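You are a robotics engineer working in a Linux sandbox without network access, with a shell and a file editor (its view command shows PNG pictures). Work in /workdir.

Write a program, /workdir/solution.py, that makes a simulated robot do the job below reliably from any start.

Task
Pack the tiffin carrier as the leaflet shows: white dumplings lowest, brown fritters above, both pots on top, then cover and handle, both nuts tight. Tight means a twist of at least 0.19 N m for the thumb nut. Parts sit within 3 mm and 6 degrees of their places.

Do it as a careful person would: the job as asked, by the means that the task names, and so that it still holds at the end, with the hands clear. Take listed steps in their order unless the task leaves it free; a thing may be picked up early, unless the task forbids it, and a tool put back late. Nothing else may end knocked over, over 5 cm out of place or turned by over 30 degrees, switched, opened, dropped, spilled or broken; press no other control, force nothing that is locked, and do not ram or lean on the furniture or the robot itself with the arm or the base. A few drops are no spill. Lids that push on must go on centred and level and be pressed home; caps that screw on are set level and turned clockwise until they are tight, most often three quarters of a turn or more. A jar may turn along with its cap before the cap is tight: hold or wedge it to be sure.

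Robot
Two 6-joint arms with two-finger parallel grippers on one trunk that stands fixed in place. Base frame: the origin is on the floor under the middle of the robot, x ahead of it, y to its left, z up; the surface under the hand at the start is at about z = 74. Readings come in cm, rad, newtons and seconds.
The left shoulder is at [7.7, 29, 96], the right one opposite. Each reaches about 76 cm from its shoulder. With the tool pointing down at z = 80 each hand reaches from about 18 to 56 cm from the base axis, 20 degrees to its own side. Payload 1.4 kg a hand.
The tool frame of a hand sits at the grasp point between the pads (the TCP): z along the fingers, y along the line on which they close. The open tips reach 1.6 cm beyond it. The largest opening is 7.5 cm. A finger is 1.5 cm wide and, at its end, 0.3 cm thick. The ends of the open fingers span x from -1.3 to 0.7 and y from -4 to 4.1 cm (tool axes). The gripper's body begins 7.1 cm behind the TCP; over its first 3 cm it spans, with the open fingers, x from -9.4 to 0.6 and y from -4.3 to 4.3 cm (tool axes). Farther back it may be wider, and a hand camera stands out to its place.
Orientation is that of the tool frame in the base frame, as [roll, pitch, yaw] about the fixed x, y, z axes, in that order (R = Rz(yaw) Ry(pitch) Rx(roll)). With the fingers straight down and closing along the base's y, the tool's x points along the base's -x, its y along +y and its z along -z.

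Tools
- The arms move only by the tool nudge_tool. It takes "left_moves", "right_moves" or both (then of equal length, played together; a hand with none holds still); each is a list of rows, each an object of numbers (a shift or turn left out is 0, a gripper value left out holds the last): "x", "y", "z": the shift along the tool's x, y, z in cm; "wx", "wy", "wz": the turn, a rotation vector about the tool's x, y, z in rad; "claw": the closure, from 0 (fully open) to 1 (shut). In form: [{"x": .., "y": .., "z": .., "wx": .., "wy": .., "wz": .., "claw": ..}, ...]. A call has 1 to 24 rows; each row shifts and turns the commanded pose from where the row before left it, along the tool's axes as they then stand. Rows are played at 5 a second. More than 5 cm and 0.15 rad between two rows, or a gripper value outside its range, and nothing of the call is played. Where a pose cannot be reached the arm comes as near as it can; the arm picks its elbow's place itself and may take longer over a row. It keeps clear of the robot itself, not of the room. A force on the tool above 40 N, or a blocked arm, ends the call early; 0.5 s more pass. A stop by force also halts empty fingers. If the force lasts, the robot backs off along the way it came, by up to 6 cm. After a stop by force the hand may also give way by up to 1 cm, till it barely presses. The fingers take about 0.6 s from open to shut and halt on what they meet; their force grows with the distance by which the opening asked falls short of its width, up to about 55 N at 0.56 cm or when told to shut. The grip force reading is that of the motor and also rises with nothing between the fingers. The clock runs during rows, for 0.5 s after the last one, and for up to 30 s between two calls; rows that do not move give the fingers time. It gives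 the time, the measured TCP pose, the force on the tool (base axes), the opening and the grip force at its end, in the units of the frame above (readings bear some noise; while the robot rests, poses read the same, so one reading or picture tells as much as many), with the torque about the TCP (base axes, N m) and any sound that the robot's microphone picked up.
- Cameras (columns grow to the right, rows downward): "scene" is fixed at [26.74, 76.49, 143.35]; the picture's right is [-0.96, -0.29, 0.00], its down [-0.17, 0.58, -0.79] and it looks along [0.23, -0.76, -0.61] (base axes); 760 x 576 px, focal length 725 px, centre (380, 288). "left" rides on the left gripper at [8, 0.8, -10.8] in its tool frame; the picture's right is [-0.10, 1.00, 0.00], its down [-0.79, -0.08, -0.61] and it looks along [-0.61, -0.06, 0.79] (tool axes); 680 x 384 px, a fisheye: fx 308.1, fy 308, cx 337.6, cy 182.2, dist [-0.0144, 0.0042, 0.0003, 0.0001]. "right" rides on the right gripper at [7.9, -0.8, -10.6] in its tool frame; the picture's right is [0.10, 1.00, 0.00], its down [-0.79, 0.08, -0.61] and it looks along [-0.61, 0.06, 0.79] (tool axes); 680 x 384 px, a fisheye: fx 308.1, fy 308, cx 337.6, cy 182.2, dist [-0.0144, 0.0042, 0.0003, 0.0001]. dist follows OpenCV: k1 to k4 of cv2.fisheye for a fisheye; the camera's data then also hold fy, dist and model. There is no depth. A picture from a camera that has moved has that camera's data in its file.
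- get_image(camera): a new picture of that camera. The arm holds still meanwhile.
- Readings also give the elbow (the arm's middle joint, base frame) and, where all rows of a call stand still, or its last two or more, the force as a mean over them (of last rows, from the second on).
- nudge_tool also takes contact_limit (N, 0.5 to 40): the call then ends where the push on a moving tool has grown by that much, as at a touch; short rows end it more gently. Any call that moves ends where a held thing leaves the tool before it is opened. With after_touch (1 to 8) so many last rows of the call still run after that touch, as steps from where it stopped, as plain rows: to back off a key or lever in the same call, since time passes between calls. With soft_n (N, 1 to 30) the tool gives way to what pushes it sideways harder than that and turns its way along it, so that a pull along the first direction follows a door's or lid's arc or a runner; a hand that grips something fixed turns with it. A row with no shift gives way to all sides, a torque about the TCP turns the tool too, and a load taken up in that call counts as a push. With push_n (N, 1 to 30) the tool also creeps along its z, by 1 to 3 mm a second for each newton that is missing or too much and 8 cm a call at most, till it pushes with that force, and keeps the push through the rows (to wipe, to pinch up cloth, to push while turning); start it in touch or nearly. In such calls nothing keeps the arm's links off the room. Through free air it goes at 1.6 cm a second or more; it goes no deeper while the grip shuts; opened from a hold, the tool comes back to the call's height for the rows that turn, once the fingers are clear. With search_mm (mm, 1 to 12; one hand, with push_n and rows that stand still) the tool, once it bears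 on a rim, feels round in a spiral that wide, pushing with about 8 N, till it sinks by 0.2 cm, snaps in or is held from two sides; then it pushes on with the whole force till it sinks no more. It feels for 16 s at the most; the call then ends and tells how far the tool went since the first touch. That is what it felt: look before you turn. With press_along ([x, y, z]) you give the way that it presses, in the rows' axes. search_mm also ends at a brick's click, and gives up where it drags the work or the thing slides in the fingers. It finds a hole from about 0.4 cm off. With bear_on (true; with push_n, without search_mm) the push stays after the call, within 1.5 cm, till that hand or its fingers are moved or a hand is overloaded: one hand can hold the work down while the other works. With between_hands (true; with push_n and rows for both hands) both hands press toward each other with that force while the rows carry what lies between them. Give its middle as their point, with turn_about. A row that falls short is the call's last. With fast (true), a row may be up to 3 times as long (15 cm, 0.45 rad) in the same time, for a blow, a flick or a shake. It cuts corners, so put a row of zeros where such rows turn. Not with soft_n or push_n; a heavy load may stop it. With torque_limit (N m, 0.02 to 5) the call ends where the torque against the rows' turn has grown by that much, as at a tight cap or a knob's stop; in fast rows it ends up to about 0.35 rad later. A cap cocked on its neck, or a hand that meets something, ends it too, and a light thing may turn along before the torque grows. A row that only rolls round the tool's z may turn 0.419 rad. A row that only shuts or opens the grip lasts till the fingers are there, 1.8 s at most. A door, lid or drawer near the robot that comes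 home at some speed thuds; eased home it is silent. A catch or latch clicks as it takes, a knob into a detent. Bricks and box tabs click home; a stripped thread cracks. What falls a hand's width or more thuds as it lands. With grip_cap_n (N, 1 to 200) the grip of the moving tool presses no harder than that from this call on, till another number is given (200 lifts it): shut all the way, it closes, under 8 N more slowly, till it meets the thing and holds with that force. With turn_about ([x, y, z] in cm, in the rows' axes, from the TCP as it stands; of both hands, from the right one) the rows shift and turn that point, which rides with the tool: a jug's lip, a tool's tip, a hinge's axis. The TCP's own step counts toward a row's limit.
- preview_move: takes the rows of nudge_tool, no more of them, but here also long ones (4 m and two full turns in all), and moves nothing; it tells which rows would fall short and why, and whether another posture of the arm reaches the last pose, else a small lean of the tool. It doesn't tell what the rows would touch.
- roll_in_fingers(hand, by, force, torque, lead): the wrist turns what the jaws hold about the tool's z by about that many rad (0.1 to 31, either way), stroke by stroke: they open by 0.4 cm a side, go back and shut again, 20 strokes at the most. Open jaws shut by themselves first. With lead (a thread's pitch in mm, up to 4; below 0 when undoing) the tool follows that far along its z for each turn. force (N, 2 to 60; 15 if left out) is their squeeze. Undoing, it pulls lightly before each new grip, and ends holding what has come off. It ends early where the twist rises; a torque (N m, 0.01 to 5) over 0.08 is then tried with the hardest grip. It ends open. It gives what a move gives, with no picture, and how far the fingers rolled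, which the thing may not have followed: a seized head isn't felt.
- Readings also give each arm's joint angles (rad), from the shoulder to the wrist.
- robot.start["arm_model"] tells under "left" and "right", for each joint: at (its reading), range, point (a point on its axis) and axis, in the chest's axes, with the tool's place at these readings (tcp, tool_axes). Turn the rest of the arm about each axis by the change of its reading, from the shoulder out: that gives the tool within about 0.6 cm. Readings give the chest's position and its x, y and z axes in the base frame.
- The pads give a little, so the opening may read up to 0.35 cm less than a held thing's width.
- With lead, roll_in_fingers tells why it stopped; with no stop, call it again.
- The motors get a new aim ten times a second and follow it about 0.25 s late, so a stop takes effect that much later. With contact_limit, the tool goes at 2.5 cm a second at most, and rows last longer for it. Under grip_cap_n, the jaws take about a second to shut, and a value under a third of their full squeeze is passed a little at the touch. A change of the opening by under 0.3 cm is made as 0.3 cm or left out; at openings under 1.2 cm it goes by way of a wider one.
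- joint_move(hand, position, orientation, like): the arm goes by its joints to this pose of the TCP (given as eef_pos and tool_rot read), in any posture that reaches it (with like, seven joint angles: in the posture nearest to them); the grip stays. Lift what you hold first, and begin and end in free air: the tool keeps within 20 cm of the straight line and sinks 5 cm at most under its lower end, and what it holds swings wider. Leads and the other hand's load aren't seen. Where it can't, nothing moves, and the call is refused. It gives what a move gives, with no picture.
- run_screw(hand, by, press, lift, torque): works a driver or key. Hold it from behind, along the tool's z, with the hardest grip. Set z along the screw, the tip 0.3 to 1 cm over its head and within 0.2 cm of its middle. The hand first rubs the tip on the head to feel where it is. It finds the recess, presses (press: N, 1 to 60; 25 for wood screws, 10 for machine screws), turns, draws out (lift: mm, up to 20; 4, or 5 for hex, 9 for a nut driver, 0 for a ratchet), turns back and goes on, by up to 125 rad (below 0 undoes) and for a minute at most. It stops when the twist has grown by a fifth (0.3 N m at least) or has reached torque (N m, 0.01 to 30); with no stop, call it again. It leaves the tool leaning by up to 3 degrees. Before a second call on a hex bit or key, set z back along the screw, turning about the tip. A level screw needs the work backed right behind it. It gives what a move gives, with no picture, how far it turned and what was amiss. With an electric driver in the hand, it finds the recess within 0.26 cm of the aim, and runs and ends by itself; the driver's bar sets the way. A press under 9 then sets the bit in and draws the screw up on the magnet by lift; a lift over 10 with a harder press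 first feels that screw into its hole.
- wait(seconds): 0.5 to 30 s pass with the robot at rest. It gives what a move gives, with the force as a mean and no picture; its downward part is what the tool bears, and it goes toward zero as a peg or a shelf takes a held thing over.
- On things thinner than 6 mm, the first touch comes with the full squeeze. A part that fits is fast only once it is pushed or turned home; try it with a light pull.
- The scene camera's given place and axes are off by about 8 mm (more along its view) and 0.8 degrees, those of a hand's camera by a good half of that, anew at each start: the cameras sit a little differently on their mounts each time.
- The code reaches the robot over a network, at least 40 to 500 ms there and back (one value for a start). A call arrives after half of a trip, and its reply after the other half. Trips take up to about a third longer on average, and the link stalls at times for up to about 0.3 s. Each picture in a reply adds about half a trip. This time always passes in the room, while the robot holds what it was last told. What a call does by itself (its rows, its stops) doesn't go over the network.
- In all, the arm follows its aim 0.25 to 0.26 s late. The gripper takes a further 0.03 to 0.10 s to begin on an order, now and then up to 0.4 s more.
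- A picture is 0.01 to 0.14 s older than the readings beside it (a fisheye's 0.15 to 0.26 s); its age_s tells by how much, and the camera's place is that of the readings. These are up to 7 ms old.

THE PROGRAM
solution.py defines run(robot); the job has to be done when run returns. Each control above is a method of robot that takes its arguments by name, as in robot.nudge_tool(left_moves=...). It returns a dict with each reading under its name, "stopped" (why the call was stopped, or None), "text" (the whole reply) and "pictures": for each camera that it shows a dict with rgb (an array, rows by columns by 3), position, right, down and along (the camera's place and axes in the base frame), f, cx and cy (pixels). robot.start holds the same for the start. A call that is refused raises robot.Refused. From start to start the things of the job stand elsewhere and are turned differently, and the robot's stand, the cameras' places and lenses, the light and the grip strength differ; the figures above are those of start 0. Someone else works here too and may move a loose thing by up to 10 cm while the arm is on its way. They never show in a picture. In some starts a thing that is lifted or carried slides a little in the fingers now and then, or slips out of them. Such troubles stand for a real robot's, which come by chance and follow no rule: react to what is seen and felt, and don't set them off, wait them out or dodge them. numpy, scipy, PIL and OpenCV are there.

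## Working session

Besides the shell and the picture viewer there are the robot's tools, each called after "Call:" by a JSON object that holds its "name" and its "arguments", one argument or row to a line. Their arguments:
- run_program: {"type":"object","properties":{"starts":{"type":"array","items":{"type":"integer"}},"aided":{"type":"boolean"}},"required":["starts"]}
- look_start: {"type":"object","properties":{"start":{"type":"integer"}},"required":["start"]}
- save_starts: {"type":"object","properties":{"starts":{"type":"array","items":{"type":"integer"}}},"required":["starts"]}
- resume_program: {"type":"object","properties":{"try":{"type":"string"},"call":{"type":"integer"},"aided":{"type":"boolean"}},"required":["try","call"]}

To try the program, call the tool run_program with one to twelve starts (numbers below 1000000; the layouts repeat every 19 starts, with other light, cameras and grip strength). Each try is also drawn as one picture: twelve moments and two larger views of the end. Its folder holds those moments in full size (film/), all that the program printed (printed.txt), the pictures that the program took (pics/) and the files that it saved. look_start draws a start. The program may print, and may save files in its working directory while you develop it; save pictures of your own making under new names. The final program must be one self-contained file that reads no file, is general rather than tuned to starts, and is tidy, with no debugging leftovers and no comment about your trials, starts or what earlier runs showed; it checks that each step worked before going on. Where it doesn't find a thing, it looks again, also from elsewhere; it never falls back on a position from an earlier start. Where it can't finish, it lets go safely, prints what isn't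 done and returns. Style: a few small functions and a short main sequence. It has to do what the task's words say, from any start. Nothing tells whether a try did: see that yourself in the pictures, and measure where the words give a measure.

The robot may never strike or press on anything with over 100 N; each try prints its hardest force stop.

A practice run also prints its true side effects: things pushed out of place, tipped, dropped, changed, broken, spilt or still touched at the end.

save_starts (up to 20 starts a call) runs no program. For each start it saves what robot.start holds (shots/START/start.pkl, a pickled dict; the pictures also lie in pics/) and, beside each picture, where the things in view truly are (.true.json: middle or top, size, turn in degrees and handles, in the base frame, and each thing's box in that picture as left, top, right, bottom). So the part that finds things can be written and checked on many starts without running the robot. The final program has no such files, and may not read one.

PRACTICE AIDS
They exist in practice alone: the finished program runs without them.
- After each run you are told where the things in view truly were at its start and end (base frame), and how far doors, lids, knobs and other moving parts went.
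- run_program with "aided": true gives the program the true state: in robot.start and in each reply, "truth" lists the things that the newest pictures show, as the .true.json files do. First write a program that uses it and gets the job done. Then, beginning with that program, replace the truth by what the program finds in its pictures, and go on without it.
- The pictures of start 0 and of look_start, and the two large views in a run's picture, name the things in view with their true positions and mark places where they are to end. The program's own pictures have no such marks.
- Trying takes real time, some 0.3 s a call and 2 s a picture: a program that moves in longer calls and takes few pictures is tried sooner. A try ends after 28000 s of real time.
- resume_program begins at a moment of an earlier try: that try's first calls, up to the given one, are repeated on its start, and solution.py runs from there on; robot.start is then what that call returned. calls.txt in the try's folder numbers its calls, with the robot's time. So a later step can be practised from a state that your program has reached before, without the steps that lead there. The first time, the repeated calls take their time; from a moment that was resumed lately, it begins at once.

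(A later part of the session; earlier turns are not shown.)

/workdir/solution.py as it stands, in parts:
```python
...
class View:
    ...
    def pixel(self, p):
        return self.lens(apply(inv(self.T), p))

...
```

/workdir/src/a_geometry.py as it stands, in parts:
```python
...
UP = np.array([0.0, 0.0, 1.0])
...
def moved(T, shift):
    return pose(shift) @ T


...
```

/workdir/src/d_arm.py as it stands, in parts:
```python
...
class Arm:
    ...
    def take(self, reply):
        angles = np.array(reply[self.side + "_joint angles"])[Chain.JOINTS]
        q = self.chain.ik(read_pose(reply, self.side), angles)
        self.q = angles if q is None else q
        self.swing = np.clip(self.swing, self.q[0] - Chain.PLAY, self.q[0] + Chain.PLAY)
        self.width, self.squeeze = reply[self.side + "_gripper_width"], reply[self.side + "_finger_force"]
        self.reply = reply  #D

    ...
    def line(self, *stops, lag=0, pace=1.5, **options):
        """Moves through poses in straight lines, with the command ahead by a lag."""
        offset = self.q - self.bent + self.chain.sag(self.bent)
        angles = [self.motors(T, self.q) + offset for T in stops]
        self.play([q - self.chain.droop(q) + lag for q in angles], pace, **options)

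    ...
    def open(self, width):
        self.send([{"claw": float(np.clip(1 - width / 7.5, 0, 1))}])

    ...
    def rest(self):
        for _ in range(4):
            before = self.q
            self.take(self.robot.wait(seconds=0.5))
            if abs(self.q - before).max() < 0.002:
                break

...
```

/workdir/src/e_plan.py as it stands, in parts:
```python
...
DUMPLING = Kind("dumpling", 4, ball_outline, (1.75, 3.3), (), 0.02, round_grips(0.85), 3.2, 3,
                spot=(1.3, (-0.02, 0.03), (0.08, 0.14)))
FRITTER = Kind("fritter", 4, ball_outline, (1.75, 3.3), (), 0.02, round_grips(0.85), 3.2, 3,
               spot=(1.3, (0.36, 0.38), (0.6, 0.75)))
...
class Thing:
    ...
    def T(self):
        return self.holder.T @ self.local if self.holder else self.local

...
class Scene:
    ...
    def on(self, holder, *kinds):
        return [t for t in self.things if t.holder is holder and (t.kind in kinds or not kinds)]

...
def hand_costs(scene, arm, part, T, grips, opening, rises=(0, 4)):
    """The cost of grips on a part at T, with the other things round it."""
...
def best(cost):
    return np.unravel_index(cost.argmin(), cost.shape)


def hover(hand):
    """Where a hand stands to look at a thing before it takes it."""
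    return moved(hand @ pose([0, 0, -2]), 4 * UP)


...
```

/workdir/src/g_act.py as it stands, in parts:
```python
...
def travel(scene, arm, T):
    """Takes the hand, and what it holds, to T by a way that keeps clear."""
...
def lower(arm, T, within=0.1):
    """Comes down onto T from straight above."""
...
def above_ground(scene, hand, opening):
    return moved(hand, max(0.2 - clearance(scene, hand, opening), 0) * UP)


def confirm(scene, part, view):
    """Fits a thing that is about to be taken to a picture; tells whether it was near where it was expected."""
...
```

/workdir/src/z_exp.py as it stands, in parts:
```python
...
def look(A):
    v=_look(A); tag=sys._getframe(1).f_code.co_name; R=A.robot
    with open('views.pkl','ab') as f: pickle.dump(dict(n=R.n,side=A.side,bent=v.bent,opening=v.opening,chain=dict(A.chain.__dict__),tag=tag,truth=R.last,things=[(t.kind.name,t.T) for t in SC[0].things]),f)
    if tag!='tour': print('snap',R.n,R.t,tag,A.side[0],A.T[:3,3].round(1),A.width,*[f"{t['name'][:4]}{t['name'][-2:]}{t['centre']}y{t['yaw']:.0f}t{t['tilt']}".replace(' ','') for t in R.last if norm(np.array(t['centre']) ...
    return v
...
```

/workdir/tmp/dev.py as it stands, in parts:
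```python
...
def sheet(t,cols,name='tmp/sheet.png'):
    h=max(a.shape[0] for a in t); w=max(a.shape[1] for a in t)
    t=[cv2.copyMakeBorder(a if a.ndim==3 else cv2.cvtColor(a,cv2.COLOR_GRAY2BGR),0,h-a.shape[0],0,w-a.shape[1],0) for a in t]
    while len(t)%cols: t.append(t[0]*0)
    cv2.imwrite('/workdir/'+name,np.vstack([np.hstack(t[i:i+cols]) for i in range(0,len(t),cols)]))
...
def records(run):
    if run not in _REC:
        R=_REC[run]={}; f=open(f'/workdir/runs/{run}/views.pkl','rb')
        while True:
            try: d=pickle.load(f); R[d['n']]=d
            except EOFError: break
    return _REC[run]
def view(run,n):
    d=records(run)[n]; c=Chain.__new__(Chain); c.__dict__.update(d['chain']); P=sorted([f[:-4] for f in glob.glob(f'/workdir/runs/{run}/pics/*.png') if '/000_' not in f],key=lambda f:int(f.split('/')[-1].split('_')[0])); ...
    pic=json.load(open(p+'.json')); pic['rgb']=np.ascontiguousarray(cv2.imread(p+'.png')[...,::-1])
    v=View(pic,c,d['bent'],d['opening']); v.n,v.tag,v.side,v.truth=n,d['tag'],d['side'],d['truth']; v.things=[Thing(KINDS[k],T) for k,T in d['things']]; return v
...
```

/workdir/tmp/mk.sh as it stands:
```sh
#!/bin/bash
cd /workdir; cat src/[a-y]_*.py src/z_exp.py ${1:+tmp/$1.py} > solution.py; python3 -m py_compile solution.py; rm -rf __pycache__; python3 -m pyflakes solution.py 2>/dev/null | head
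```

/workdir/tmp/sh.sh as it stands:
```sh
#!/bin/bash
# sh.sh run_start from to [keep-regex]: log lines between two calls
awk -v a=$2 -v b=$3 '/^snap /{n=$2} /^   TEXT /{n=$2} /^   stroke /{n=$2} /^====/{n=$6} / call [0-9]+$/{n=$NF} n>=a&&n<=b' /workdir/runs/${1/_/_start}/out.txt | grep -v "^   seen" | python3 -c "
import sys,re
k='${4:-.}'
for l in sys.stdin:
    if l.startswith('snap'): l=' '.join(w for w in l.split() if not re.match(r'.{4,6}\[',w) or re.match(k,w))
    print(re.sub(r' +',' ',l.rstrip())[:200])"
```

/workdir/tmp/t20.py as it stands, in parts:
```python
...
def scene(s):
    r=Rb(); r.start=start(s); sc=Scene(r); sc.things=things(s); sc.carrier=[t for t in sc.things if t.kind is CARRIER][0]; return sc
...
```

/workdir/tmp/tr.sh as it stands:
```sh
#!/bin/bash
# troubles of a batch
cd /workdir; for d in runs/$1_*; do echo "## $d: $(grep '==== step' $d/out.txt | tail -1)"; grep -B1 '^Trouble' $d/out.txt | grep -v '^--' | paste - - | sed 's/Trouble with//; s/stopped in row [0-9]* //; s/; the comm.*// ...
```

Call:
{"name": "run_program", "arguments": {
  "starts": [19,20,21,23,24,25,26,32,33,34,36,37],
  "aided": true
}}

```text
start 19: the program ran to its end; ended at 4374 s after 2650 calls; force stops 0; side effects: none; picture: runs/050_start19/film.png
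truly, at the start (base frame, cm): tiffin carrier middle [65.3, -10.2, 82.5], turned -83.0 degrees; four-well tier middle [70.2, 28.3, 77.4], turned -128.0 degrees; rice dumpling middle [50.7, 2.0, 76.4], turned 171.0 degrees; rice dumpling middle [48.7, -6.4, 76.4], turned -90.0 degrees; rice dumpling middle [51.7, -13.1, 76.4], turned 3.0 degrees; rice dumpling middle [48.7, -19.2, 76.4], turned -90.0 degrees; four-well tier middle [46.2, 24.5, 77.5], turned -86.0 degrees; unniyappam fritter middle [39.7, 1.5, 76.4], turned 55.0 degrees; unniyappam fritter middle [42.3, -6.4, 76.4], turned -90.0 degrees; unniyappam fritter middle [42.3, -12.8, 76.4], turned -90.0 degrees; unniyappam fritter middle [39.7, -18.2, 76.4], turned 85.0 degrees; two-well tier middle [67.1, -50.5, 77.5], turned -131.0 degrees; chutney pot middle [68.8, 9.4, 77.0], turned -74.0 degrees; chutney pot middle [58.3, 5.4, 76.5], turned -28.0 degrees; carrier cover middle [42.8, -45.3, 76.4], turned 105.0 degrees; carrying handle middle [60.1, -30.3, 78.0], turned 0.0 degrees
truly, at the end (base frame, cm): tiffin carrier middle [65.3, -10.4, 82.5], turned -82.0 degrees; four-well tier middle [65.3, -10.4, 81.7], turned 98.0 degrees; four-well tier middle [65.2, -10.4, 77.1], turned 98.0 degrees; two-well tier middle [65.3, -10.4, 86.3], turned -82.0 degrees; carrier cover middle [65.4, -10.4, 89.8], turned 98.0 degrees; carrying handle middle [65.4, -10.4, 92.2], turned 98.0 degrees; thumb nut middle [64.1, -2.1, 90.7], turned -63.0 degrees; thumb nut middle [66.5, -18.7, 90.7], turned -167.0 degrees; handle board middle [55.0, -41.4, 74.6], turned -90.0 degrees
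7 troubles; The carrier is packed.

start 20: the program ran to its end; ended at 2734 s after 1914 calls; force stops 0; side effects: none; picture: runs/050_start20/film.png
truly, at the start (base frame, cm): tiffin carrier middle [63.5, -18.2, 82.5], turned -73.0 degrees; four-well tier middle [65.8, 28.8, 77.5], turned 106.0 degrees; rice dumpling middle [49.0, -4.6, 76.4], turned -93.0 degrees; rice dumpling middle [48.7, -11.0, 76.4], turned -93.0 degrees; rice dumpling middle [48.3, -17.3, 76.4], turned -93.0 degrees; rice dumpling middle [46.9, -24.7, 76.4], turned 148.0 degrees; four-well tier middle [44.5, 30.3, 77.5], turned 99.0 degrees; unniyappam fritter middle [40.4, -4.9, 76.4], turned 90.0 degrees; unniyappam fritter middle [42.3, -10.6, 76.4], turned -93.0 degrees; unniyappam fritter middle [41.9, -17.0, 76.4], turned -93.0 degrees; unniyappam fritter middle [41.5, -23.4, 76.4], turned -93.0 degrees; two-well tier middle [66.8, -52.1, 77.5], turned -170.0 degrees; chutney pot middle [70.8, 13.1, 77.0], turned 98.0 degrees; chutney pot middle [62.9, 9.9, 77.0], turned -26.0 degrees; carrier cover middle [42.4, -58.9, 76.4], turned -4.0 degrees; carrying handle middle [51.9, -34.6, 78.0], turned -4.0 degrees
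truly, at the end (base frame, cm): tiffin carrier middle [63.1, -18.4, 82.5], turned -75.0 degrees; four-well tier middle [63.0, -18.3, 81.7], turned -74.0 degrees; four-well tier middle [63.1, -18.4, 77.1], turned -75.0 degrees; two-well tier middle [63.0, -18.3, 86.3], turned -75.0 degrees; carrier cover middle [63.1, -18.3, 89.8], turned 105.0 degrees; carrying handle middle [63.0, -18.3, 92.2], turned -75.0 degrees; thumb nut middle [60.9, -10.3, 90.7], turned -114.0 degrees; thumb nut middle [65.4, -26.5, 90.7], turned 156.0 degrees; handle board middle [52.8, -46.9, 74.6], turned -92.0 degrees; snack board middle [45.3, -13.9, 74.4], turned -93.0 degrees
4 troubles; The carrier is packed.

start 21: the program ran to its end; ended at 1370 s after 734 calls; force stops 0; side effects: carrier dumpling broken; picture: runs/050_start21/film.png
truly, at the start (base frame, cm): tiffin carrier middle [51.5, 3.7, 82.5], turned -89.0 degrees; four-well tier middle [55.8, 38.1, 77.5], turned -16.0 degrees; rice dumpling middle [38.4, 10.7, 76.4], turned 112.0 degrees; rice dumpling middle [39.2, 5.2, 76.4], turned 174.0 degrees; rice dumpling middle [36.5, -0.7, 76.4], turned 146.0 degrees; rice dumpling middle [36.9, -7.6, 76.4], turned 95.0 degrees; four-well tier middle [35.6, 35.5, 77.5], turned -92.0 degrees; unniyappam fritter middle [29.0, 6.7, 76.4], turned 84.0 degrees; unniyappam fritter middle [31.0, 1.7, 76.4], turned -89.0 degrees; unniyappam fritter middle [29.3, -4.0, 76.4], turned 35.0 degrees; unniyappam fritter middle [31.3, -11.1, 76.4], turned -89.0 degrees; two-well tier middle [59.5, -42.1, 77.5], turned -122.0 degrees; chutney pot middle [55.5, 24.5, 77.0], turned 7.0 degrees; chutney pot middle [45.4, 20.0, 77.0], turned -92.0 degrees; carrier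 cover middle [32.5, -41.1, 76.4], turned 141.0 degrees; carrying handle middle [46.9, -18.5, 78.0], turned -27.0 degrees
truly, at the end (base frame, cm): tiffin carrier middle [51.5, 3.7, 82.5], turned -89.0 degrees; four-well tier middle [55.8, 38.1, 77.5], turned -16.0 degrees; rice dumpling middle [38.4, 10.7, 76.4], turned 112.0 degrees; rice dumpling middle [39.2, 5.2, 76.4], turned 174.0 degrees; rice dumpling middle [36.5, -0.7, 76.4], turned 146.0 degrees; rice dumpling middle [36.8, -7.6, 76.4], turned 95.0 degrees; four-well tier middle [51.3, 3.7, 77.1], turned 91.0 degrees; unniyappam fritter middle [29.0, 6.7, 76.4], turned 84.0 degrees; unniyappam fritter middle [31.0, 1.7, 76.4], turned -89.0 degrees; unniyappam fritter middle [29.3, -4.0, 76.4], turned 35.0 degrees; unniyappam fritter middle [31.3, -11.1, 76.4], turned -89.0 degrees; two-well tier middle [59.5, -42.1, 77.5], turned -122.0 degrees; chutney pot middle [55.5, 24.5, 77.0], turned 7.0 degrees; chutney pot middle [45.4, 20.0, 77.0], turned -92.0 degrees; carrier cover middle [32.5, -41.1, 76.4], turned 141.0 degrees; carrying handle middle [46.9, -18.5, 78.0], turned -27.0 degrees
8 troubles; Not done: the dumplings, the middle tier, the fritters, the top tier, the pots, the cover, the handle, the first nut, the second nut, tightening the n

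start 23: the program ran to its end; ended at 2539 s after 1365 calls; force stops 0; side effects: none; picture: runs/050_start23/film.png
truly, at the start (base frame, cm): tiffin carrier middle [51.9, -15.1, 82.5], turned -83.0 degrees; four-well tier middle [54.8, 19.8, 77.5], turned -10.0 degrees; rice dumpling middle [38.7, -10.0, 76.4], turned -90.0 degrees; rice dumpling middle [38.7, -16.4, 76.4], turned -90.0 degrees; rice dumpling middle [38.7, -22.8, 76.4], turned -90.0 degrees; rice dumpling middle [38.7, -29.2, 76.4], turned -90.0 degrees; four-well tier middle [31.7, 25.3, 77.5], turned -118.0 degrees; unniyappam fritter middle [32.3, -10.0, 76.4], turned -90.0 degrees; unniyappam fritter middle [29.7, -19.9, 76.4], turned -149.0 degrees; unniyappam fritter middle [31.0, -26.6, 76.4], turned 164.0 degrees; unniyappam fritter middle [29.6, -33.6, 76.1], turned 131.0 degrees; two-well tier middle [55.9, -61.8, 77.5], turned -138.0 degrees; chutney pot middle [55.7, 0.2, 77.0], turned 124.0 degrees; chutney pot middle [45.7, 1.3, 77.0], turned -88.0 degrees; carrier cover middle [35.3, -53.7, 76.4], turned -91.0 degrees; carrying handle middle [48.8, -38.9, 78.0], turned -1.0 degrees
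truly, at the end (base frame, cm): tiffin carrier middle [51.8, -15.4, 82.5], turned -84.0 degrees; four-well tier middle [51.9, -15.4, 81.7], turned -83.0 degrees; four-well tier middle [51.9, -15.4, 77.1], turned -84.0 degrees; two-well tier middle [51.7, -15.5, 86.3], turned -84.0 degrees; carrier cover middle [51.8, -15.5, 89.8], turned -84.0 degrees; carrying handle middle [51.9, -15.5, 92.2], turned 96.0 degrees; thumb nut middle [50.9, -7.1, 90.7], turned -128.0 degrees; thumb nut middle [52.7, -23.8, 90.7], turned -157.0 degrees; handle board middle [43.6, -50.0, 74.6], turned -91.0 degrees; snack board middle [35.5, -19.5, 74.4], turned -90.0 degrees; tier board middle [43.3, 12.4, 74.6], turned -88.0 degrees
0 troubles; The carrier is packed.

start 24: the program ran to its end; ended at 2229 s after 1343 calls; force stops 0; side effects: none; picture: runs/050_start24/film.png
truly, at the start (base frame, cm): tiffin carrier middle [57.0, -10.7, 82.5], turned -90.0 degrees; four-well tier middle [63.5, 33.5, 77.5], turned 127.0 degrees; rice dumpling middle [45.0, 1.9, 76.4], turned -159.0 degrees; rice dumpling middle [44.1, -7.6, 76.4], turned -100.0 degrees; rice dumpling middle [42.8, -12.6, 76.4], turned -90.0 degrees; rice dumpling middle [42.8, -19.0, 76.4], turned -90.0 degrees; four-well tier middle [35.7, 32.1, 77.5], turned -67.0 degrees; unniyappam fritter middle [35.5, 1.1, 76.4], turned -85.0 degrees; unniyappam fritter middle [36.4, -6.2, 76.4], turned -90.0 degrees; unniyappam fritter middle [36.4, -12.6, 76.4], turned -90.0 degrees; unniyappam fritter middle [36.4, -19.0, 76.4], turned -90.0 degrees; two-well tier middle [61.3, -42.6, 77.5], turned -86.0 degrees; chutney pot middle [66.4, 10.4, 76.7], turned -164.0 degrees; chutney pot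 middle [46.1, 14.4, 77.0], turned -170.0 degrees; carrier cover middle [38.4, -44.6, 76.4], turned -145.0 degrees; carrying handle middle [55.6, -26.9, 78.0], turned -163.0 degrees
truly, at the end (base frame, cm): tiffin carrier middle [57.0, -10.6, 82.5], turned -94.0 degrees; four-well tier middle [57.1, -10.6, 81.7], turned -94.0 degrees; four-well tier middle [57.0, -10.7, 77.1], turned 86.0 degrees; two-well tier middle [57.0, -10.7, 86.3], turned -95.0 degrees; carrier cover middle [57.0, -10.7, 89.8], turned -95.0 degrees; carrying handle middle [57.0, -10.7, 92.2], turned -94.0 degrees; thumb nut middle [57.6, -2.3, 90.7], turned 79.0 degrees; thumb nut middle [56.4, -19.0, 90.7], turned -34.0 degrees; handle board middle [50.2, -39.5, 74.6], turned -90.0 degrees; tier board middle [49.5, 22.5, 74.6], turned -88.0 degrees; snack board middle [39.6, -9.3, 74.4], turned -90.0 degrees
0 troubles; The carrier is packed.

start 25: the program ran to its end; ended at 1911 s after 1422 calls; force stops 0; side effects: carrier fritter broken; picture: runs/050_start25/film.png
truly, at the start (base frame, cm): tiffin carrier middle [65.0, -6.9, 82.5], turned -84.0 degrees; four-well tier middle [68.6, 31.1, 77.5], turned -118.0 degrees; rice dumpling middle [52.1, 4.5, 76.4], turned 78.0 degrees; rice dumpling middle [52.1, -1.8, 76.4], turned -111.0 degrees; rice dumpling middle [50.2, -10.8, 76.4], turned -94.0 degrees; rice dumpling middle [50.4, -18.0, 76.4], turned -94.0 degrees; four-well tier middle [42.2, 33.1, 77.5], turned -99.0 degrees; unniyappam fritter middle [45.5, 1.6, 76.4], turned -94.0 degrees; unniyappam fritter middle [45.0, -4.8, 76.4], turned -94.0 degrees; unniyappam fritter middle [44.6, -11.1, 76.4], turned -94.0 degrees; unniyappam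 fritter middle [44.1, -17.5, 76.4], turned -94.0 degrees; two-well tier middle [66.1, -51.3, 77.5], turned -6.0 degrees; chutney pot middle [70.9, 15.2, 77.0], turned 178.0 degrees; chutney pot middle [60.3, 12.0, 77.0], turned -116.0 degrees; carrier cover middle [44.3, -51.6, 76.4], turned 163.0 degrees; carrying handle middle [55.5, -31.4, 78.0], turned 155.0 degrees
truly, at the end (base frame, cm): tiffin carrier middle [64.8, -6.8, 82.5], turned -83.0 degrees; four-well tier middle [64.7, -6.8, 81.7], turned 97.0 degrees; four-well tier middle [64.8, -6.9, 77.1], turned 96.0 degrees; unniyappam fritter middle [44.7, 1.6, 76.4], turned -91.0 degrees; unniyappam fritter middle [67.4, -9.0, 81.4], turned -157.0 degrees; unniyappam fritter middle [62.6, -9.7, 81.4], turned -103.0 degrees; unniyappam fritter middle [62.1, -4.6, 81.4], turned -88.0 degrees; two-well tier middle [66.1, -51.3, 77.5], turned -6.0 degrees; chutney pot middle [70.9, 15.2, 77.0], turned 178.0 degrees; chutney pot middle [60.3, 12.0, 77.0], turned -116.0 degrees; carrier cover middle [44.3, -51.6, 76.4], turned 163.0 degrees; carrying handle middle [55.5, -31.4, 78.0], turned 155.0 degrees; thumb nut middle [52.1, 17.5, 76.0], turned 125.0 degrees; thumb nut middle [44.9, 7.4, 75.2], turned 153.0 degrees; handle board middle [55.6, -43.7, 74.6], turned -98.0 degrees; tier board middle [56.0, 24.5, 74.6], turned -83.0 degrees
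8 troubles; Not done: the fritters, the top tier, the pots, the cover, the handle, the first nut, the second nut, tightening the nuts.

start 26: the program ran to its end; ended at 2447 s after 1480 calls; force stops 0; side effects: none; picture: runs/050_start26/film.png
truly, at the start (base frame, cm): tiffin carrier middle [52.0, -12.8, 82.5], turned -92.0 degrees; four-well tier middle [55.5, 33.7, 77.5], turned -76.0 degrees; rice dumpling middle [38.0, 0.5, 76.4], turned -122.0 degrees; rice dumpling middle [38.6, -4.9, 76.4], turned -90.0 degrees; rice dumpling middle [38.6, -11.3, 76.4], turned -90.0 degrees; rice dumpling middle [38.6, -17.7, 76.4], turned -90.0 degrees; four-well tier middle [36.9, 25.2, 77.5], turned -89.0 degrees; unniyappam fritter middle [32.3, 1.5, 76.4], turned -90.0 degrees; unniyappam fritter middle [32.2, -4.9, 76.4], turned -90.0 degrees; unniyappam fritter middle [32.2, -11.3, 76.4], turned -90.0 degrees; unniyappam fritter middle [29.5, -17.9, 76.4], turned -127.0 degrees; two-well tier middle [59.2, -49.2, 77.5], turned 14.0 degrees; chutney pot middle [58.7, 15.3, 77.0], turned 141.0 degrees; chutney pot middle [50.9, 17.6, 77.0], turned -174.0 degrees; carrier cover middle [34.4, -43.5, 76.4], turned 2.0 degrees; carrying handle middle [49.3, -31.6, 78.0], turned 2.0 degrees
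truly, at the end (base frame, cm): tiffin carrier middle [51.8, -13.3, 82.5], turned -91.0 degrees; four-well tier middle [51.7, -13.3, 81.7], turned -91.0 degrees; four-well tier middle [51.8, -13.4, 77.1], turned -91.0 degrees; two-well tier middle [51.6, -13.3, 86.3], turned 89.0 degrees; carrier cover middle [51.7, -13.3, 89.8], turned 89.0 degrees; carrying handle middle [51.7, -13.3, 92.2], turned 88.0 degrees; thumb nut middle [51.9, -4.9, 90.7], turned -149.0 degrees; thumb nut middle [51.6, -21.7, 90.7], turned 161.0 degrees; handle board middle [44.7, -42.9, 74.6], turned -88.0 degrees; tier board middle [45.1, 21.3, 74.6], turned -89.0 degrees
1 troubles; The carrier is packed.

start 32: the program ran to its end; ended at 2693 s after 1775 calls; force stops 0; side effects: none; picture: runs/050_start32/film.png
truly, at the start (base frame, cm): tiffin carrier middle [54.5, -7.7, 82.5], turned -90.0 degrees; four-well tier middle [58.1, 31.0, 77.5], turned -50.0 degrees; rice dumpling middle [38.9, 7.4, 76.4], turned 12.0 degrees; rice dumpling middle [39.5, 1.9, 76.4], turned 163.0 degrees; rice dumpling middle [38.4, -8.6, 76.4], turned -21.0 degrees; rice dumpling middle [38.7, -14.1, 76.4], turned -90.0 degrees; four-well tier middle [38.1, 31.0, 77.5], turned -93.0 degrees; unniyappam fritter middle [31.2, 5.1, 76.4], turned 92.0 degrees; unniyappam fritter middle [32.3, -1.3, 76.4], turned -90.0 degrees; unniyappam fritter middle [29.3, -8.0, 76.4], turned 123.0 degrees; unniyappam fritter middle [31.2, -14.4, 76.4], turned 165.0 degrees; two-well tier middle [54.0, -43.2, 77.5], turned -82.0 degrees; chutney pot middle [60.9, 9.7, 76.5], turned -91.0 degrees; chutney pot middle [33.1, 17.9, 77.0], turned -96.0 degrees; carrier cover middle [33.5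, -37.9, 76.4], turned 179.0 degrees; carrying handle middle [49.7, -24.2, 78.0], turned -3.0 degrees
truly, at the end (base frame, cm): tiffin carrier middle [54.3, -7.3, 82.5], turned -92.0 degrees; four-well tier middle [54.3, -7.3, 81.7], turned -91.0 degrees; four-well tier middle [54.3, -7.3, 77.1], turned -91.0 degrees; two-well tier middle [54.3, -7.3, 86.3], turned -91.0 degrees; carrier cover middle [54.3, -7.2, 89.8], turned -92.0 degrees; carrying handle middle [54.3, -7.2, 92.2], turned 89.0 degrees; thumb nut middle [54.5, 1.1, 90.7], turned -27.0 degrees; thumb nut middle [54.1, -15.7, 90.7], turned 97.0 degrees; handle board middle [44.1, -35.1, 74.6], turned -93.0 degrees; tier board middle [46.1, 26.5, 74.6], turned -93.0 degrees
3 troubles; The carrier is packed.

start 33: the program ran to its end; ended at 2026 s after 1374 calls; force stops 0; side effects: none; picture: runs/050_start33/film.png
truly, at the start (base frame, cm): tiffin carrier middle [53.2, -12.1, 82.5], turned -95.0 degrees; four-well tier middle [52.0, 30.8, 77.5], turned -92.0 degrees; rice dumpling middle [38.4, 5.7, 75.6], turned 44.0 degrees; rice dumpling middle [39.5, -9.1, 76.4], turned -81.0 degrees; rice dumpling middle [37.8, -16.4, 76.4], turned -91.0 degrees; rice dumpling middle [39.5, -22.6, 76.4], turned -6.0 degrees; four-well tier middle [36.0, 27.3, 77.5], turned -93.0 degrees; unniyappam fritter middle [31.6, -2.3, 76.4], turned -61.0 degrees; unniyappam fritter middle [31.5, -9.9, 76.4], turned -91.0 degrees; unniyappam fritter middle [31.4, -16.3, 76.4], turned -91.0 degrees; unniyappam fritter middle [31.3, -22.7, 76.4], turned -91.0 degrees; two-well tier middle [60.6, -52.2, 77.3], turned -20.0 degrees; chutney pot middle [54.8, 8.6, 77.0], turned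 -165.0 degrees; chutney pot middle [43.6, 7.1, 76.6], turned 1.0 degrees; carrier cover middle [31.9, -51.9, 76.4], turned 127.0 degrees; carrying handle middle [49.5, -32.4, 78.0], turned -2.0 degrees
truly, at the end (base frame, cm): tiffin carrier middle [53.1, -12.2, 82.5], turned -95.0 degrees; four-well tier middle [53.2, -12.2, 81.7], turned -95.0 degrees; four-well tier middle [53.1, -12.3, 77.1], turned -95.0 degrees; two-well tier middle [53.0, -12.3, 86.3], turned 85.0 degrees; carrier cover middle [53.0, -12.2, 89.8], turned -95.0 degrees; carrying handle middle [53.0, -12.2, 92.2], turned 85.0 degrees; thumb nut middle [52.4, -20.6, 90.7], turned -14.0 degrees; thumb nut middle [53.8, -3.8, 90.7], turned 174.0 degrees; handle board middle [44.2, -43.4, 74.6], turned -92.0 degrees; tier board middle [44.0, 22.9, 74.6], turned -93.0 degrees; snack board middle [34.6, -13.1, 74.4], turned -91.0 degrees
0 troubles; The carrier is packed.

start 34: the program ran to its end; ended at 2059 s after 1274 calls; force stops 0; side effects: none; picture: runs/050_start34/film.png
truly, at the start (base frame, cm): tiffin carrier middle [53.3, -11.2, 82.5], turned -105.0 degrees; four-well tier middle [59.1, 31.8, 77.5], turned -107.0 degrees; rice dumpling middle [38.7, 0.0, 76.4], turned -90.0 degrees; rice dumpling middle [38.7, -6.4, 76.4], turned -90.0 degrees; rice dumpling middle [37.7, -16.0, 76.4], turned 173.0 degrees; rice dumpling middle [36.2, -23.5, 76.3], turned 157.0 degrees; four-well tier middle [33.7, 31.4, 77.5], turned 40.0 degrees; unniyappam fritter middle [32.3, 0.0, 76.4], turned -90.0 degrees; unniyappam fritter middle [32.3, -6.4, 76.4], turned -90.0 degrees; unniyappam fritter middle [31.8, -14.1, 76.4], turned 112.0 degrees; unniyappam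 fritter middle [29.5, -23.5, 76.1], turned 134.0 degrees; two-well tier middle [55.3, -52.0, 77.5], turned -72.0 degrees; chutney pot middle [56.4, 6.8, 77.0], turned -72.0 degrees; chutney pot middle [44.9, 10.1, 77.0], turned -95.0 degrees; carrier cover middle [37.0, -43.5, 76.4], turned -90.0 degrees; carrying handle middle [50.2, -28.3, 78.0], turned 0.0 degrees
truly, at the end (base frame, cm): tiffin carrier middle [53.2, -10.7, 82.5], turned -107.0 degrees; four-well tier middle [53.2, -10.8, 81.7], turned -107.0 degrees; four-well tier middle [53.2, -10.8, 77.1], turned -106.0 degrees; two-well tier middle [53.1, -10.7, 86.3], turned -106.0 degrees; carrier cover middle [53.2, -10.7, 89.8], turned -107.0 degrees; carrying handle middle [53.2, -10.7, 92.2], turned 73.0 degrees; thumb nut middle [55.6, -2.7, 90.7], turned -164.0 degrees; thumb nut middle [50.7, -18.8, 90.7], turned 176.0 degrees; handle board middle [45.2, -39.5, 74.6], turned -90.0 degrees; tier board middle [43.9, 21.4, 74.6], turned -95.0 degrees; snack board middle [35.5, -9.5, 74.4], turned -90.0 degrees
0 troubles; The carrier is packed.

start 36: the program ran to its end; ended at 2355 s after 1267 calls; force stops 0; side effects: none; picture: runs/050_start36/film.png
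truly, at the start (base frame, cm): tiffin carrier middle [58.3, -1.8, 82.5], turned -87.0 degrees; four-well tier middle [63.0, 30.8, 77.5], turned -180.0 degrees; rice dumpling middle [45.2, 12.1, 75.6], turned 119.0 degrees; rice dumpling middle [42.7, -3.1, 76.4], turned -96.0 degrees; rice dumpling middle [42.0, -9.5, 76.4], turned -96.0 degrees; rice dumpling middle [40.0, -16.4, 76.4], turned -89.0 degrees; four-well tier middle [38.8, 39.5, 77.5], turned 44.0 degrees; unniyappam fritter middle [37.0, 3.9, 76.4], turned -96.0 degrees; unniyappam fritter middle [36.3, -2.4, 76.4], turned -96.0 degrees; unniyappam fritter middle [33.6, -7.7, 76.4], turned 19.0 degrees; unniyappam fritter middle [34.9, -15.1, 76.4], turned -96.0 degrees; two-well tier middle [60.2, -41.9, 77.5], turned 122.0 degrees; chutney pot middle [61.7, 14.3, 77.0], turned 50.0 degrees; chutney pot middle [52.8, 17.1, 77.0], turned -92.0 degrees; carrier cover middle [39.2, -40.3, 76.4], turned -91.0 degrees; carrying handle middle [52.7, -25.5, 78.0], turned -1.0 degrees
truly, at the end (base frame, cm): tiffin carrier middle [58.3, -2.2, 82.5], turned -86.0 degrees; four-well tier middle [58.5, -2.2, 81.7], turned 94.0 degrees; four-well tier middle [58.3, -2.1, 77.1], turned -86.0 degrees; two-well tier middle [58.4, -2.3, 86.3], turned 94.0 degrees; carrier cover middle [58.4, -2.2, 89.8], turned -86.0 degrees; carrying handle middle [58.4, -2.2, 92.2], turned 94.0 degrees; thumb nut middle [57.8, 6.2, 90.7], turned 173.0 degrees; thumb nut middle [58.9, -10.6, 90.7], turned -133.0 degrees; handle board middle [47.5, -36.5, 74.6], turned -91.0 degrees; tier board middle [51.2, 28.4, 74.6], turned -92.0 degrees
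0 troubles; The carrier is packed.

start 37: the program ran to its end; ended at 2729 s after 1634 calls; force stops 0; side effects: none; picture: runs/050_start37/film.png
truly, at the start (base frame, cm): tiffin carrier middle [54.4, -7.6, 82.5], turned -101.0 degrees; four-well tier middle [56.5, 33.7, 77.5], turned -92.0 degrees; rice dumpling middle [39.8, -2.9, 76.4], turned 34.0 degrees; rice dumpling middle [38.3, -8.5, 76.4], turned -84.0 degrees; rice dumpling middle [41.0, -13.9, 76.4], turned 176.0 degrees; rice dumpling middle [40.0, -23.2, 76.4], turned 72.0 degrees; four-well tier middle [35.4, 28.2, 77.5], turned 104.0 degrees; unniyappam fritter middle [28.9, 0.0, 76.4], turned -163.0 degrees; unniyappam fritter middle [31.9, -9.1, 76.4], turned -84.0 degrees; unniyappam fritter middle [32.6, -15.5, 76.4], turned -84.0 degrees; unniyappam fritter middle [31.1, -22.4, 76.4], turned -160.0 degrees; two-well tier middle [59.6, -50.1, 77.5], turned 177.0 degrees; chutney pot middle [38.0, 9.0, 77.0], turned -175.0 degrees; chutney pot middle [44.5, 10.0, 77.0], turned 88.0 degrees; carrier cover middle [31.9, -52.1, 76.4], turned 142.0 degrees; carrying handle middle [43.4, -35.6, 78.0], turned -170.0 degrees
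truly, at the end (base frame, cm): tiffin carrier middle [54.4, -7.7, 82.5], turned -99.0 degrees; four-well tier middle [54.5, -7.7, 81.7], turned -99.0 degrees; four-well tier middle [54.3, -7.8, 77.1], turned 81.0 degrees; two-well tier middle [54.4, -7.7, 86.3], turned -100.0 degrees; carrier cover middle [54.3, -7.8, 89.8], turned -99.0 degrees; carrying handle middle [54.4, -7.7, 92.2], turned -98.0 degrees; thumb nut middle [28.3, 11.2, 75.2], turned -14.0 degrees; thumb nut middle [55.8, 10.4, 76.0], turned 101.0 degrees; handle board middle [44.2, -42.6, 74.6], turned -87.0 degrees; tier board middle [44.6, 21.7, 74.6], turned -88.0 degrees; snack board middle [35.5, -11.9, 74.4], turned -84.0 degrees
11 troubles; Not done: the first nut, the second nut, tightening the nuts.
```

```bash
cd /workdir; bash tmp/tr.sh 050; for x in 21 25; do echo "## $x"; grep -h "send/shut/pick" -A2 runs/050_start$x/trace.txt | sed 's/ lag .* w / w /' | awk '$(NF-1)>2.3&&$(NF-1)<3.7' | cut -c1-100; done
```

```text
## runs/050_start19: ==== step 12 done, call 2638 t 4356.8 cpu 207 wall 5910
  stack/bring/pick/line/play/send   the middle tier: (left hand): the held thing left the tool @462
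  fill/bring/pick/line/play/send   the pots: (right hand): the held thing left the tool @971
  stack/thread/travel/go/play/send   the cover: (right hand): the held thing left the tool @1121
  place_nut/start_nut   the first nut: the nut does not go onto its rod. @1406
  place_nut/bring/pick/line/play/send   the first nut: (right hand): the held thing left the tool @1516
  place_nut/start_nut   the first nut: the nut does not go onto its rod. @1723
  place_nut/start_nut   the second nut: the nut does not go onto its rod. @2073
## runs/050_start20: ==== step 12 done, call 1904 t 2721.2 cpu 159 wall 4257
  fill/nest/lower/settle/line/play/send   the fritters: (right hand): the held thing left the tool @471
  stack/bring/pick/line/play/send   the top tier: (right hand): the held thing left the tool @755
  stack/thread   the handle: the carrier is not where it was expected. @1046
  place_nut/bring/examine   the second nut: the nut is not where it was. @1279
## runs/050_start21: ==== step 2 done, call 175 t 311.8 cpu 46 wall 441
  fill/bring/pick/line/play/send   the dumplings: (right hand): the held thing left the tool @189
  fill/bring/pick/confirm/examine   the dumplings: the dumpling is not where it was. @264,339,427,504,577,647,722
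## runs/050_start23: ==== step 12 done, call 1355 t 2522.6 cpu 106 wall 3642

## runs/050_start24: ==== step 12 done, call 1333 t 2214.3 cpu 100 wall 3432

## runs/050_start25: ==== step 4 done, call 433 t 565.4 cpu 53 wall 682
  fill/bring/pick/line/play/send   the fritters: (right hand): the held thing left the tool @568
  fill/bring/pick/shut/send   the fritters: (right hand): the held thing left the tool @705,800
  fill/bring/pick/line/play/send   the fritters: (right hand): the held thing left the tool @874
  fill/nearest_loose   the fritters: a fritter was not found. @953
  fill/bring/pick/confirm/examine   the fritters: the fritter is not where it was. @1074,1216
  fill/bring   the fritters: the fritter could not be taken. @1411
## runs/050_start26: ==== step 12 done, call 1469 t 2432.3 cpu 138 wall 3615
  stack/thread   the top tier: the two-well tier does not go onto the rods. @714
## runs/050_start32: ==== step 12 done, call 1764 t 2678.8 cpu 115 wall 4188
  place_nut/start_nut   the second nut: the nut does not go onto its rod. @995
  place_nut/start_nut/travel/go/play/send   the second nut: (right hand): the held thing left the tool @1097
  place_nut/start_nut   the second nut: the nut does not go onto its rod. @1302
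## runs/050_start33: ==== step 12 done, call 1364 t 2013.6 cpu 102 wall 3032

## runs/050_start34: ==== step 12 done, call 1264 t 2045.7 cpu 104 wall 3133

## runs/050_start36: ==== step 12 done, call 1256 t 2336.3 cpu 86 wall 3387

## runs/050_start37: ==== step 9 done, call 1033 t 1695.1 cpu 150 wall 1963
  fill/nest/travel/go/play/send   the pots: (right hand): the held thing left the tool @683
  fill/nearest_loose   the pots: a pot was not found. @766,834
  place_nut/bring/pick/travel/go/play/send   the first nut: the right arm fell short. @1053
  place_nut/bring/shift/pick/travel/go/play/send   the first nut: the left arm fell short. @1139
  place_nut/bring/shift/pick/travel/go/play/send   the first nut: the right arm fell short. @1229
  place_nut/bring/shift/pick/travel/go/play/send   the first nut: the left arm fell short. @1302
  place_nut/bring/shift/pick/travel/go/play/send   the first nut: the right arm fell short. @1383,1468,1549,1623
## 21
188 333.4 send/shut/pick r 1 [36.74 -7.39 77.39] w 3.17 2.9
189 335.2 send/play/line r 3 [36.71 -7.53 80.75] w 2.88 0.0
192 339.0 send/open/free_hands l 1 [ 24.47  43.57 100.  ] w 2.65 0.1
## 25
210 304.0 send/shut/pick r 1 [ 50.11 -17.6   77.86] w 3.17 1.7
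211 305.6 send/play/line r 3 [ 49.93 -17.71  81.42] w 2.83 5.7
212 306.3 send/play/play r 1 [ 49.96 -17.68  81.54] w 2.83 5.6
250 347.0 send/shut/pick r 1 [ 50.   -10.37  77.77] w 3.06 11.7
251 348.2 send/play/line r 3 [ 49.82 -10.29  81.3 ] w 2.92 3.9
254 350.7 send/play/go r 4 [ 49.71 -10.39  84.7 ] w 2.92 4.1
287 384.0 send/shut/pick r 1 [51.15 -1.14 77.86] w 3.08 10.7
288 385.2 send/play/line r 3 [51.17 -1.24 81.37] w 2.92 4.3
291 388.6 send/play/go r 7 [46.26 -4.41 89.17] w 2.92 3.9
325 424.6 send/shut/pick r 1 [51.31  4.8  78.07] w 2.97 7.1
326 426.0 send/play/line r 4 [51.1   4.69 81.54] w 2.9 3.6
329 429.4 send/play/go r 7 [46.53  1.05 89.35] w 2.9 4.6
444 578.5 send/shut/pick r 1 [ 43.73 -17.49  77.66] w 3.1 11.6
445 579.8 send/play/line r 3 [ 43.41 -17.61  79.57] w 2.78 7.0
446 580.8 send/play/play r 2 [ 43.66 -17.57  81.41] w 2.78 6.0
487 624.2 send/shut/pick r 1 [ 44.43 -11.02  77.78] w 3.04 9.9
488 625.4 send/play/line r 3 [ 44.14 -11.01  81.54] w 2.9 3.8
491 628.2 send/play/go r 5 [ 39.77 -13.19  85.49] w 2.9 3.8
527 670.1 send/shut/pick r 1 [44.38 -4.62 77.75] w 3.06 5.8
528 671.3 send/play/line r 3 [44.26 -4.69 81.36] w 2.99 2.9
531 675.1 send/play/go r 9 [41.   -6.98 93.95] w 2.99 2.9
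567 714.6 send/shut/pick r 1 [44.92  1.64 77.86] w 3.17 2.0
568 716.2 send/play/line r 3 [44.72  1.69 81.52] w 2.83 0.1
571 719.1 send/open/free_hands l 1 [ 25.7   44.46 100.41] w 3.63 0.0
705 901.5 send/shut/pick r 1 [44.51  1.93 77.88] w 2.85 1.5
800 1036.7 send/shut/pick r 1 [44.45  2.07 77.77] w 2.83 2.0
873 1146.9 send/shut/pick r 1 [44.37  1.99 77.89] w 2.92 1.8
874 1148.0 send/play/line r 3 [44.14  1.93 77.9 ] w 2.9 0.1
```

```bash
cd /workdir; bash tmp/sh.sh 050_21 176 345 'rice' | cut -c1-170 | head -30; python3 - <<'E'
exec(open('/workdir/tmp/dev.py').read())
R=records('050_start21')
for n in sorted(R):
    if 176<n<270 and R[n]['tag']!='tour':
        print(n,R[n]['tag'],[t for t in R[n]['truth'] if 'rice' in t['name'] and t['centre'][1]<-5])
E
grep -l "DUMPLING\|dumpling" tmp/x*.py; ls runs | tr '\n' ' ' | cut -c1-1500
```

```text
snap 182 325.2 pick r [36.2 -8.7 83.3] 5.0 riceng[36.5,-0.7,76.4]y146t0 riceng[36.9,-7.6,76.4]y95t0
 refit dumpling [36.49 -8.09 74.9 ] by [-0.07 -0.17 0.13 0. -0. 0. ] 0.8
 TEXT 189 stopped in row 3 (right hand): the held thing left the tool; the commanded pose is now the measured one
 from fill/bring/pick/line/play/send call 189
Trouble with the dumplings: stopped in row 3 (right hand): the held thing left the tool; the commanded pose is now the measured one.
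 wells [0.7 0.75 0.76 0.59]
 fill [] 0
 bring dumpling [36.27 -7.88 74.7 ] right 0.9 [13 3] [0.2 1. ] [0.1 0.7] meet inf
snap 253 462.9 pick r [35.9 -8.7 83.1] 4.97 riceng[36.5,-0.7,76.4]y146t0 riceng[36.8,-7.6,76.4]y95t0
 refit dumpling [36.17 -7.77 74.75] by [-0.1 0.11 0.04 -0. -0. -0. ] 0.42
snap 259 471.1 gaze r [34.5 -8.3 84.7] 7.47 riceng[36.8,-7.6,76.4]y95t0
snap 264 478.4 gaze r [35.7 -9.6 84.7] 7.47 riceng[36.8,-7.6,76.4]y95t0
 examine dumpling [36.53 -7.53 74.25] 0 54 0.45
 from fill/bring/pick/confirm/examine call 264
Trouble with the dumplings: the dumpling is not where it was.
 wells [0.7 0.75 0.76 0.59]
 fill [] 0
 bring dumpling [36.18 -7.84 74.72] right 0.9 [12 3] [0.2 1. ] [0.1 0.7] meet inf
snap 328 605.2 pick r [35.8 -8.7 83.2] 4.97 riceng[36.5,-0.7,76.4]y146t0 riceng[36.8,-7.6,76.4]y95t0
 refit dumpling [36.69 -7.94 74.76] by [ 0.5 -0.1 0.04 0. 0. -0. ] 0.45
snap 334 613.3 gaze r [34.4 -8.3 84.7] 7.47 riceng[36.8,-7.6,76.4]y95t0
snap 339 620.6 gaze r [35.5 -9.5 84.8] 7.47 riceng[36.8,-7.6,76.4]y95t0
 examine dumpling [36.55 -7.59 74.25] 0 35 0.44
 from fill/bring/pick/confirm/examine call 339
Trouble with the dumplings: the dumpling is not where it was.
 wells [0.7 0.75 0.76 0.59]
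 fill [] 0
 bring dumpling [36.29 -7.86 74.65] right 0.9 [13 3] [0.2 1. ] [0.1 0.7] meet inf
182 pick [{'name': 'rice dumpling', 'centre': [36.9, -7.6, 76.4], 'size': [3.5, 3.5, 3.3], 'yaw': 95.0, 'tilt': 0, 'foot_top_z': [74.8, 78.1]}]
253 pick [{'name': 'rice dumpling', 'centre': [36.8, -7.6, 76.4], 'size': [3.5, 3.5, 3.3], 'yaw': 95.0, 'tilt': 0, 'foot_top_z': [74.8, 78.1]}]
259 gaze [{'name': 'rice dumpling', 'centre': [36.8, -7.6, 76.4], 'size': [3.5, 3.5, 3.3], 'yaw': 95.0, 'tilt': 0, 'foot_top_z': [74.8, 78.1]}]
264 gaze [{'name': 'rice dumpling', 'centre': [36.8, -7.6, 76.4], 'size': [3.5, 3.5, 3.3], 'yaw': 95.0, 'tilt': 0, 'foot_top_z': [74.8, 78.1]}]
002_start0 003_start0 004_start0 004_start3 005_start0 005_start1 005_start3 006_start0 007_start0 008_start0 009_start0 010_start0 011_start0 012_start0 013_start0 014_start0 015_start0 016_start0 017_start0 018_start0 019_start0 020_start0 021_start0 022_start0 023_start0 024_start0 025_start0 026_start0 027_start0 028_start0 029_start0 030_start0 031_start0 032_start0 033_start0 034_start0 035_start0 036_start0 037_start0 038_start0 039_start0 040_start0 041_start0 042_start0 042_start11 042_start12 042_start13 042_start14 042_start16 042_start18 042_start2 042_start3 042_start5 042_start6 042_start8 043_start1 043_start10 043_start11 043_start13 043_start15 043_start16 043_start17 043_start4 043_start5 043_start7 043_start8 043_start9 044_start0 044_start1 044_start10 044_start11 044_start13 044_start15 044_start17 044_start4 044_start5 044_start6 044_start7 044_start9 045_start7 046_start7 047_start7 048_start0 048_start1 048_start10 048_start11 048_start12 048_start16 048_start2 048_start3 048_start5 048_start6 048_start8 048_start9 049_start3 050_start19 050_start20 050_start21 050_start23 050_start24 050_start25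 050_start26 050_start32 050_start33 050_start34 050_start36 050_start37 
```

```bash
cd /workdir; cat > tmp/t76.py <<'E'
exec(open('/workdir/tmp/dev.py').read())
ims=[]
for run,ns,kind in (('050_start21',(182,253,259,264),'dump'),):
  for n in ns:
    v=view(run,n); p=v.pixel(np.array([36.4,-7.8,76.4])).astype(int); im=v.rgb[max(p[1]-60,0):p[1]+60,p[0]-60:p[0]+60][::-1,::-1]; ims.append(cv2.resize(im,(360,360),interpolation=cv2.INTER_CUBIC))
R=records('050_start25'); row=[]
for n in [n for n in sorted(R) if 555<n<900 and R[n]['tag'] in('pick',)][:4]:
    v=view('050_start25',n); p=v.pixel(np.array([44.6,1.8,76.4])).astype(int); im=v.rgb[max(p[1]-60,0):p[1]+60,p[0]-60:p[0]+60][::-1,::-1]; row.append(cv2.resize(im,(360,360),interpolation=cv2.INTER_CUBIC))
cv2.imwrite('tmp/sheet.png',np.vstack([np.hstack(ims),np.hstack(row)])[...,::-1])
E
python3 tmp/t76.py; for r in runs/0[0-4]*; do grep -l "shut\|claw" $r/trace.txt 2>/dev/null | head -1 >/dev/null; done; grep -n "claw\|shut" runs/02[0-9]_start0/solution.py runs/01[0-9]_start0/solution.py | grep -i "ball\|dump\|3\.[0-9]\|2\.[89]" | cut -c1-220 | awk -F: '!s[$3]++' | head -20
```

```text
(no output)
```

View /workdir/tmp/sheet.png

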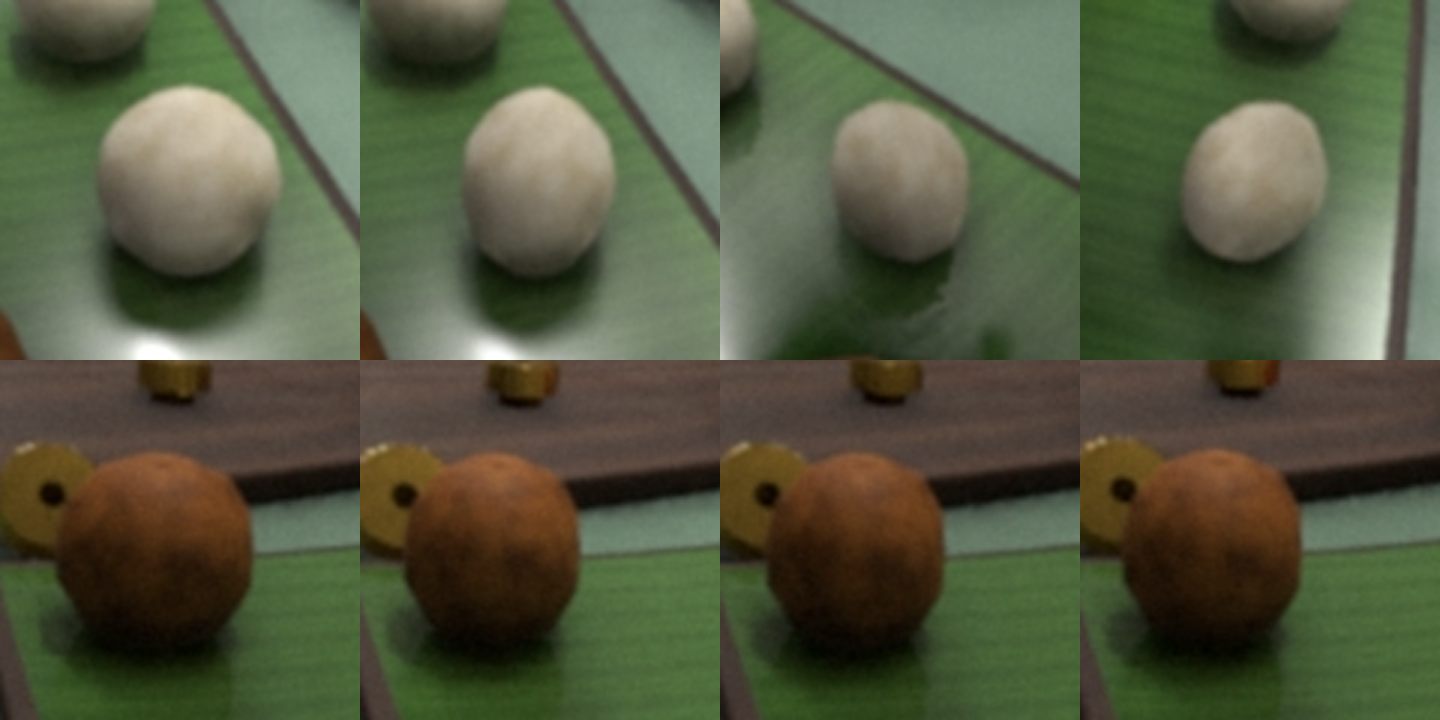

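```bash
cd /workdir; grep "==== step 1 " runs/050_start21/out.txt; cat > tmp/x24.py <<'E'
RESUME='050_start21/ck1.pkl'; LAST=1
def probe(scene):
    arm=scene.right; R=arm.robot
    def rd(tag): print('   ',tag,arm.reply['t'],arm.width,arm.squeeze)
    def wait(n):
        for _ in range(n): arm.take(R.wait(seconds=.5)); rd('wait')
    def claw(w,cap): 
        r=R.nudge_tool(right_moves=[{'claw':1-w/7.5}],grip_cap_n=cap); arm.take(r); rd(f'claw {w} {cap} {r["stopped"]}')
    methods=[[(3.7,200),(3.4,200),(3.1,200)],[(3.1,200)],[(0,3)],[(0,2)],[(3.65,200),(3.35,200),(3.05,200)],[(3.1,3)],[(3.5,200),(3.15,200)],[(0,1.5)]]
    for part,m in zip(scene.on(None,DUMPLING)+scene.on(None,FRITTER),methods):
        kind=part.kind; print('BALL',kind.name,part.T[:3,3],m)
        grip=kind.grips[best(hand_costs(scene,arm,part,part.T,kind.grips,5))]
        travel(scene,arm,hover(part.T@grip)); R.nudge_tool(right_moves=[{'claw':1/3}],grip_cap_n=200); arm.rest()
        confirm(scene,part,arm.look()); T=above_ground(scene,part.T@grip,5); lower(arm,T); rd('down')
        for w,cap in m: claw(w,cap)
        wait(3)
        try: arm.line(moved(arm.T,3*UP))
        except Trouble as e: print('   ',e)
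        rd('lifted'); wait(2); arm.look()
        try: lower(arm,moved(T,.05*UP),.3)
        except Trouble as e: print('   ',e)
        rd('back'); claw(5,200); arm.line(moved(arm.T,5*UP)); arm.look()
PROBE=probe
E
bash tmp/mk.sh x24
```

```text
==== step 1 done, call 104 t 193.5 cpu 42 wall 335
```

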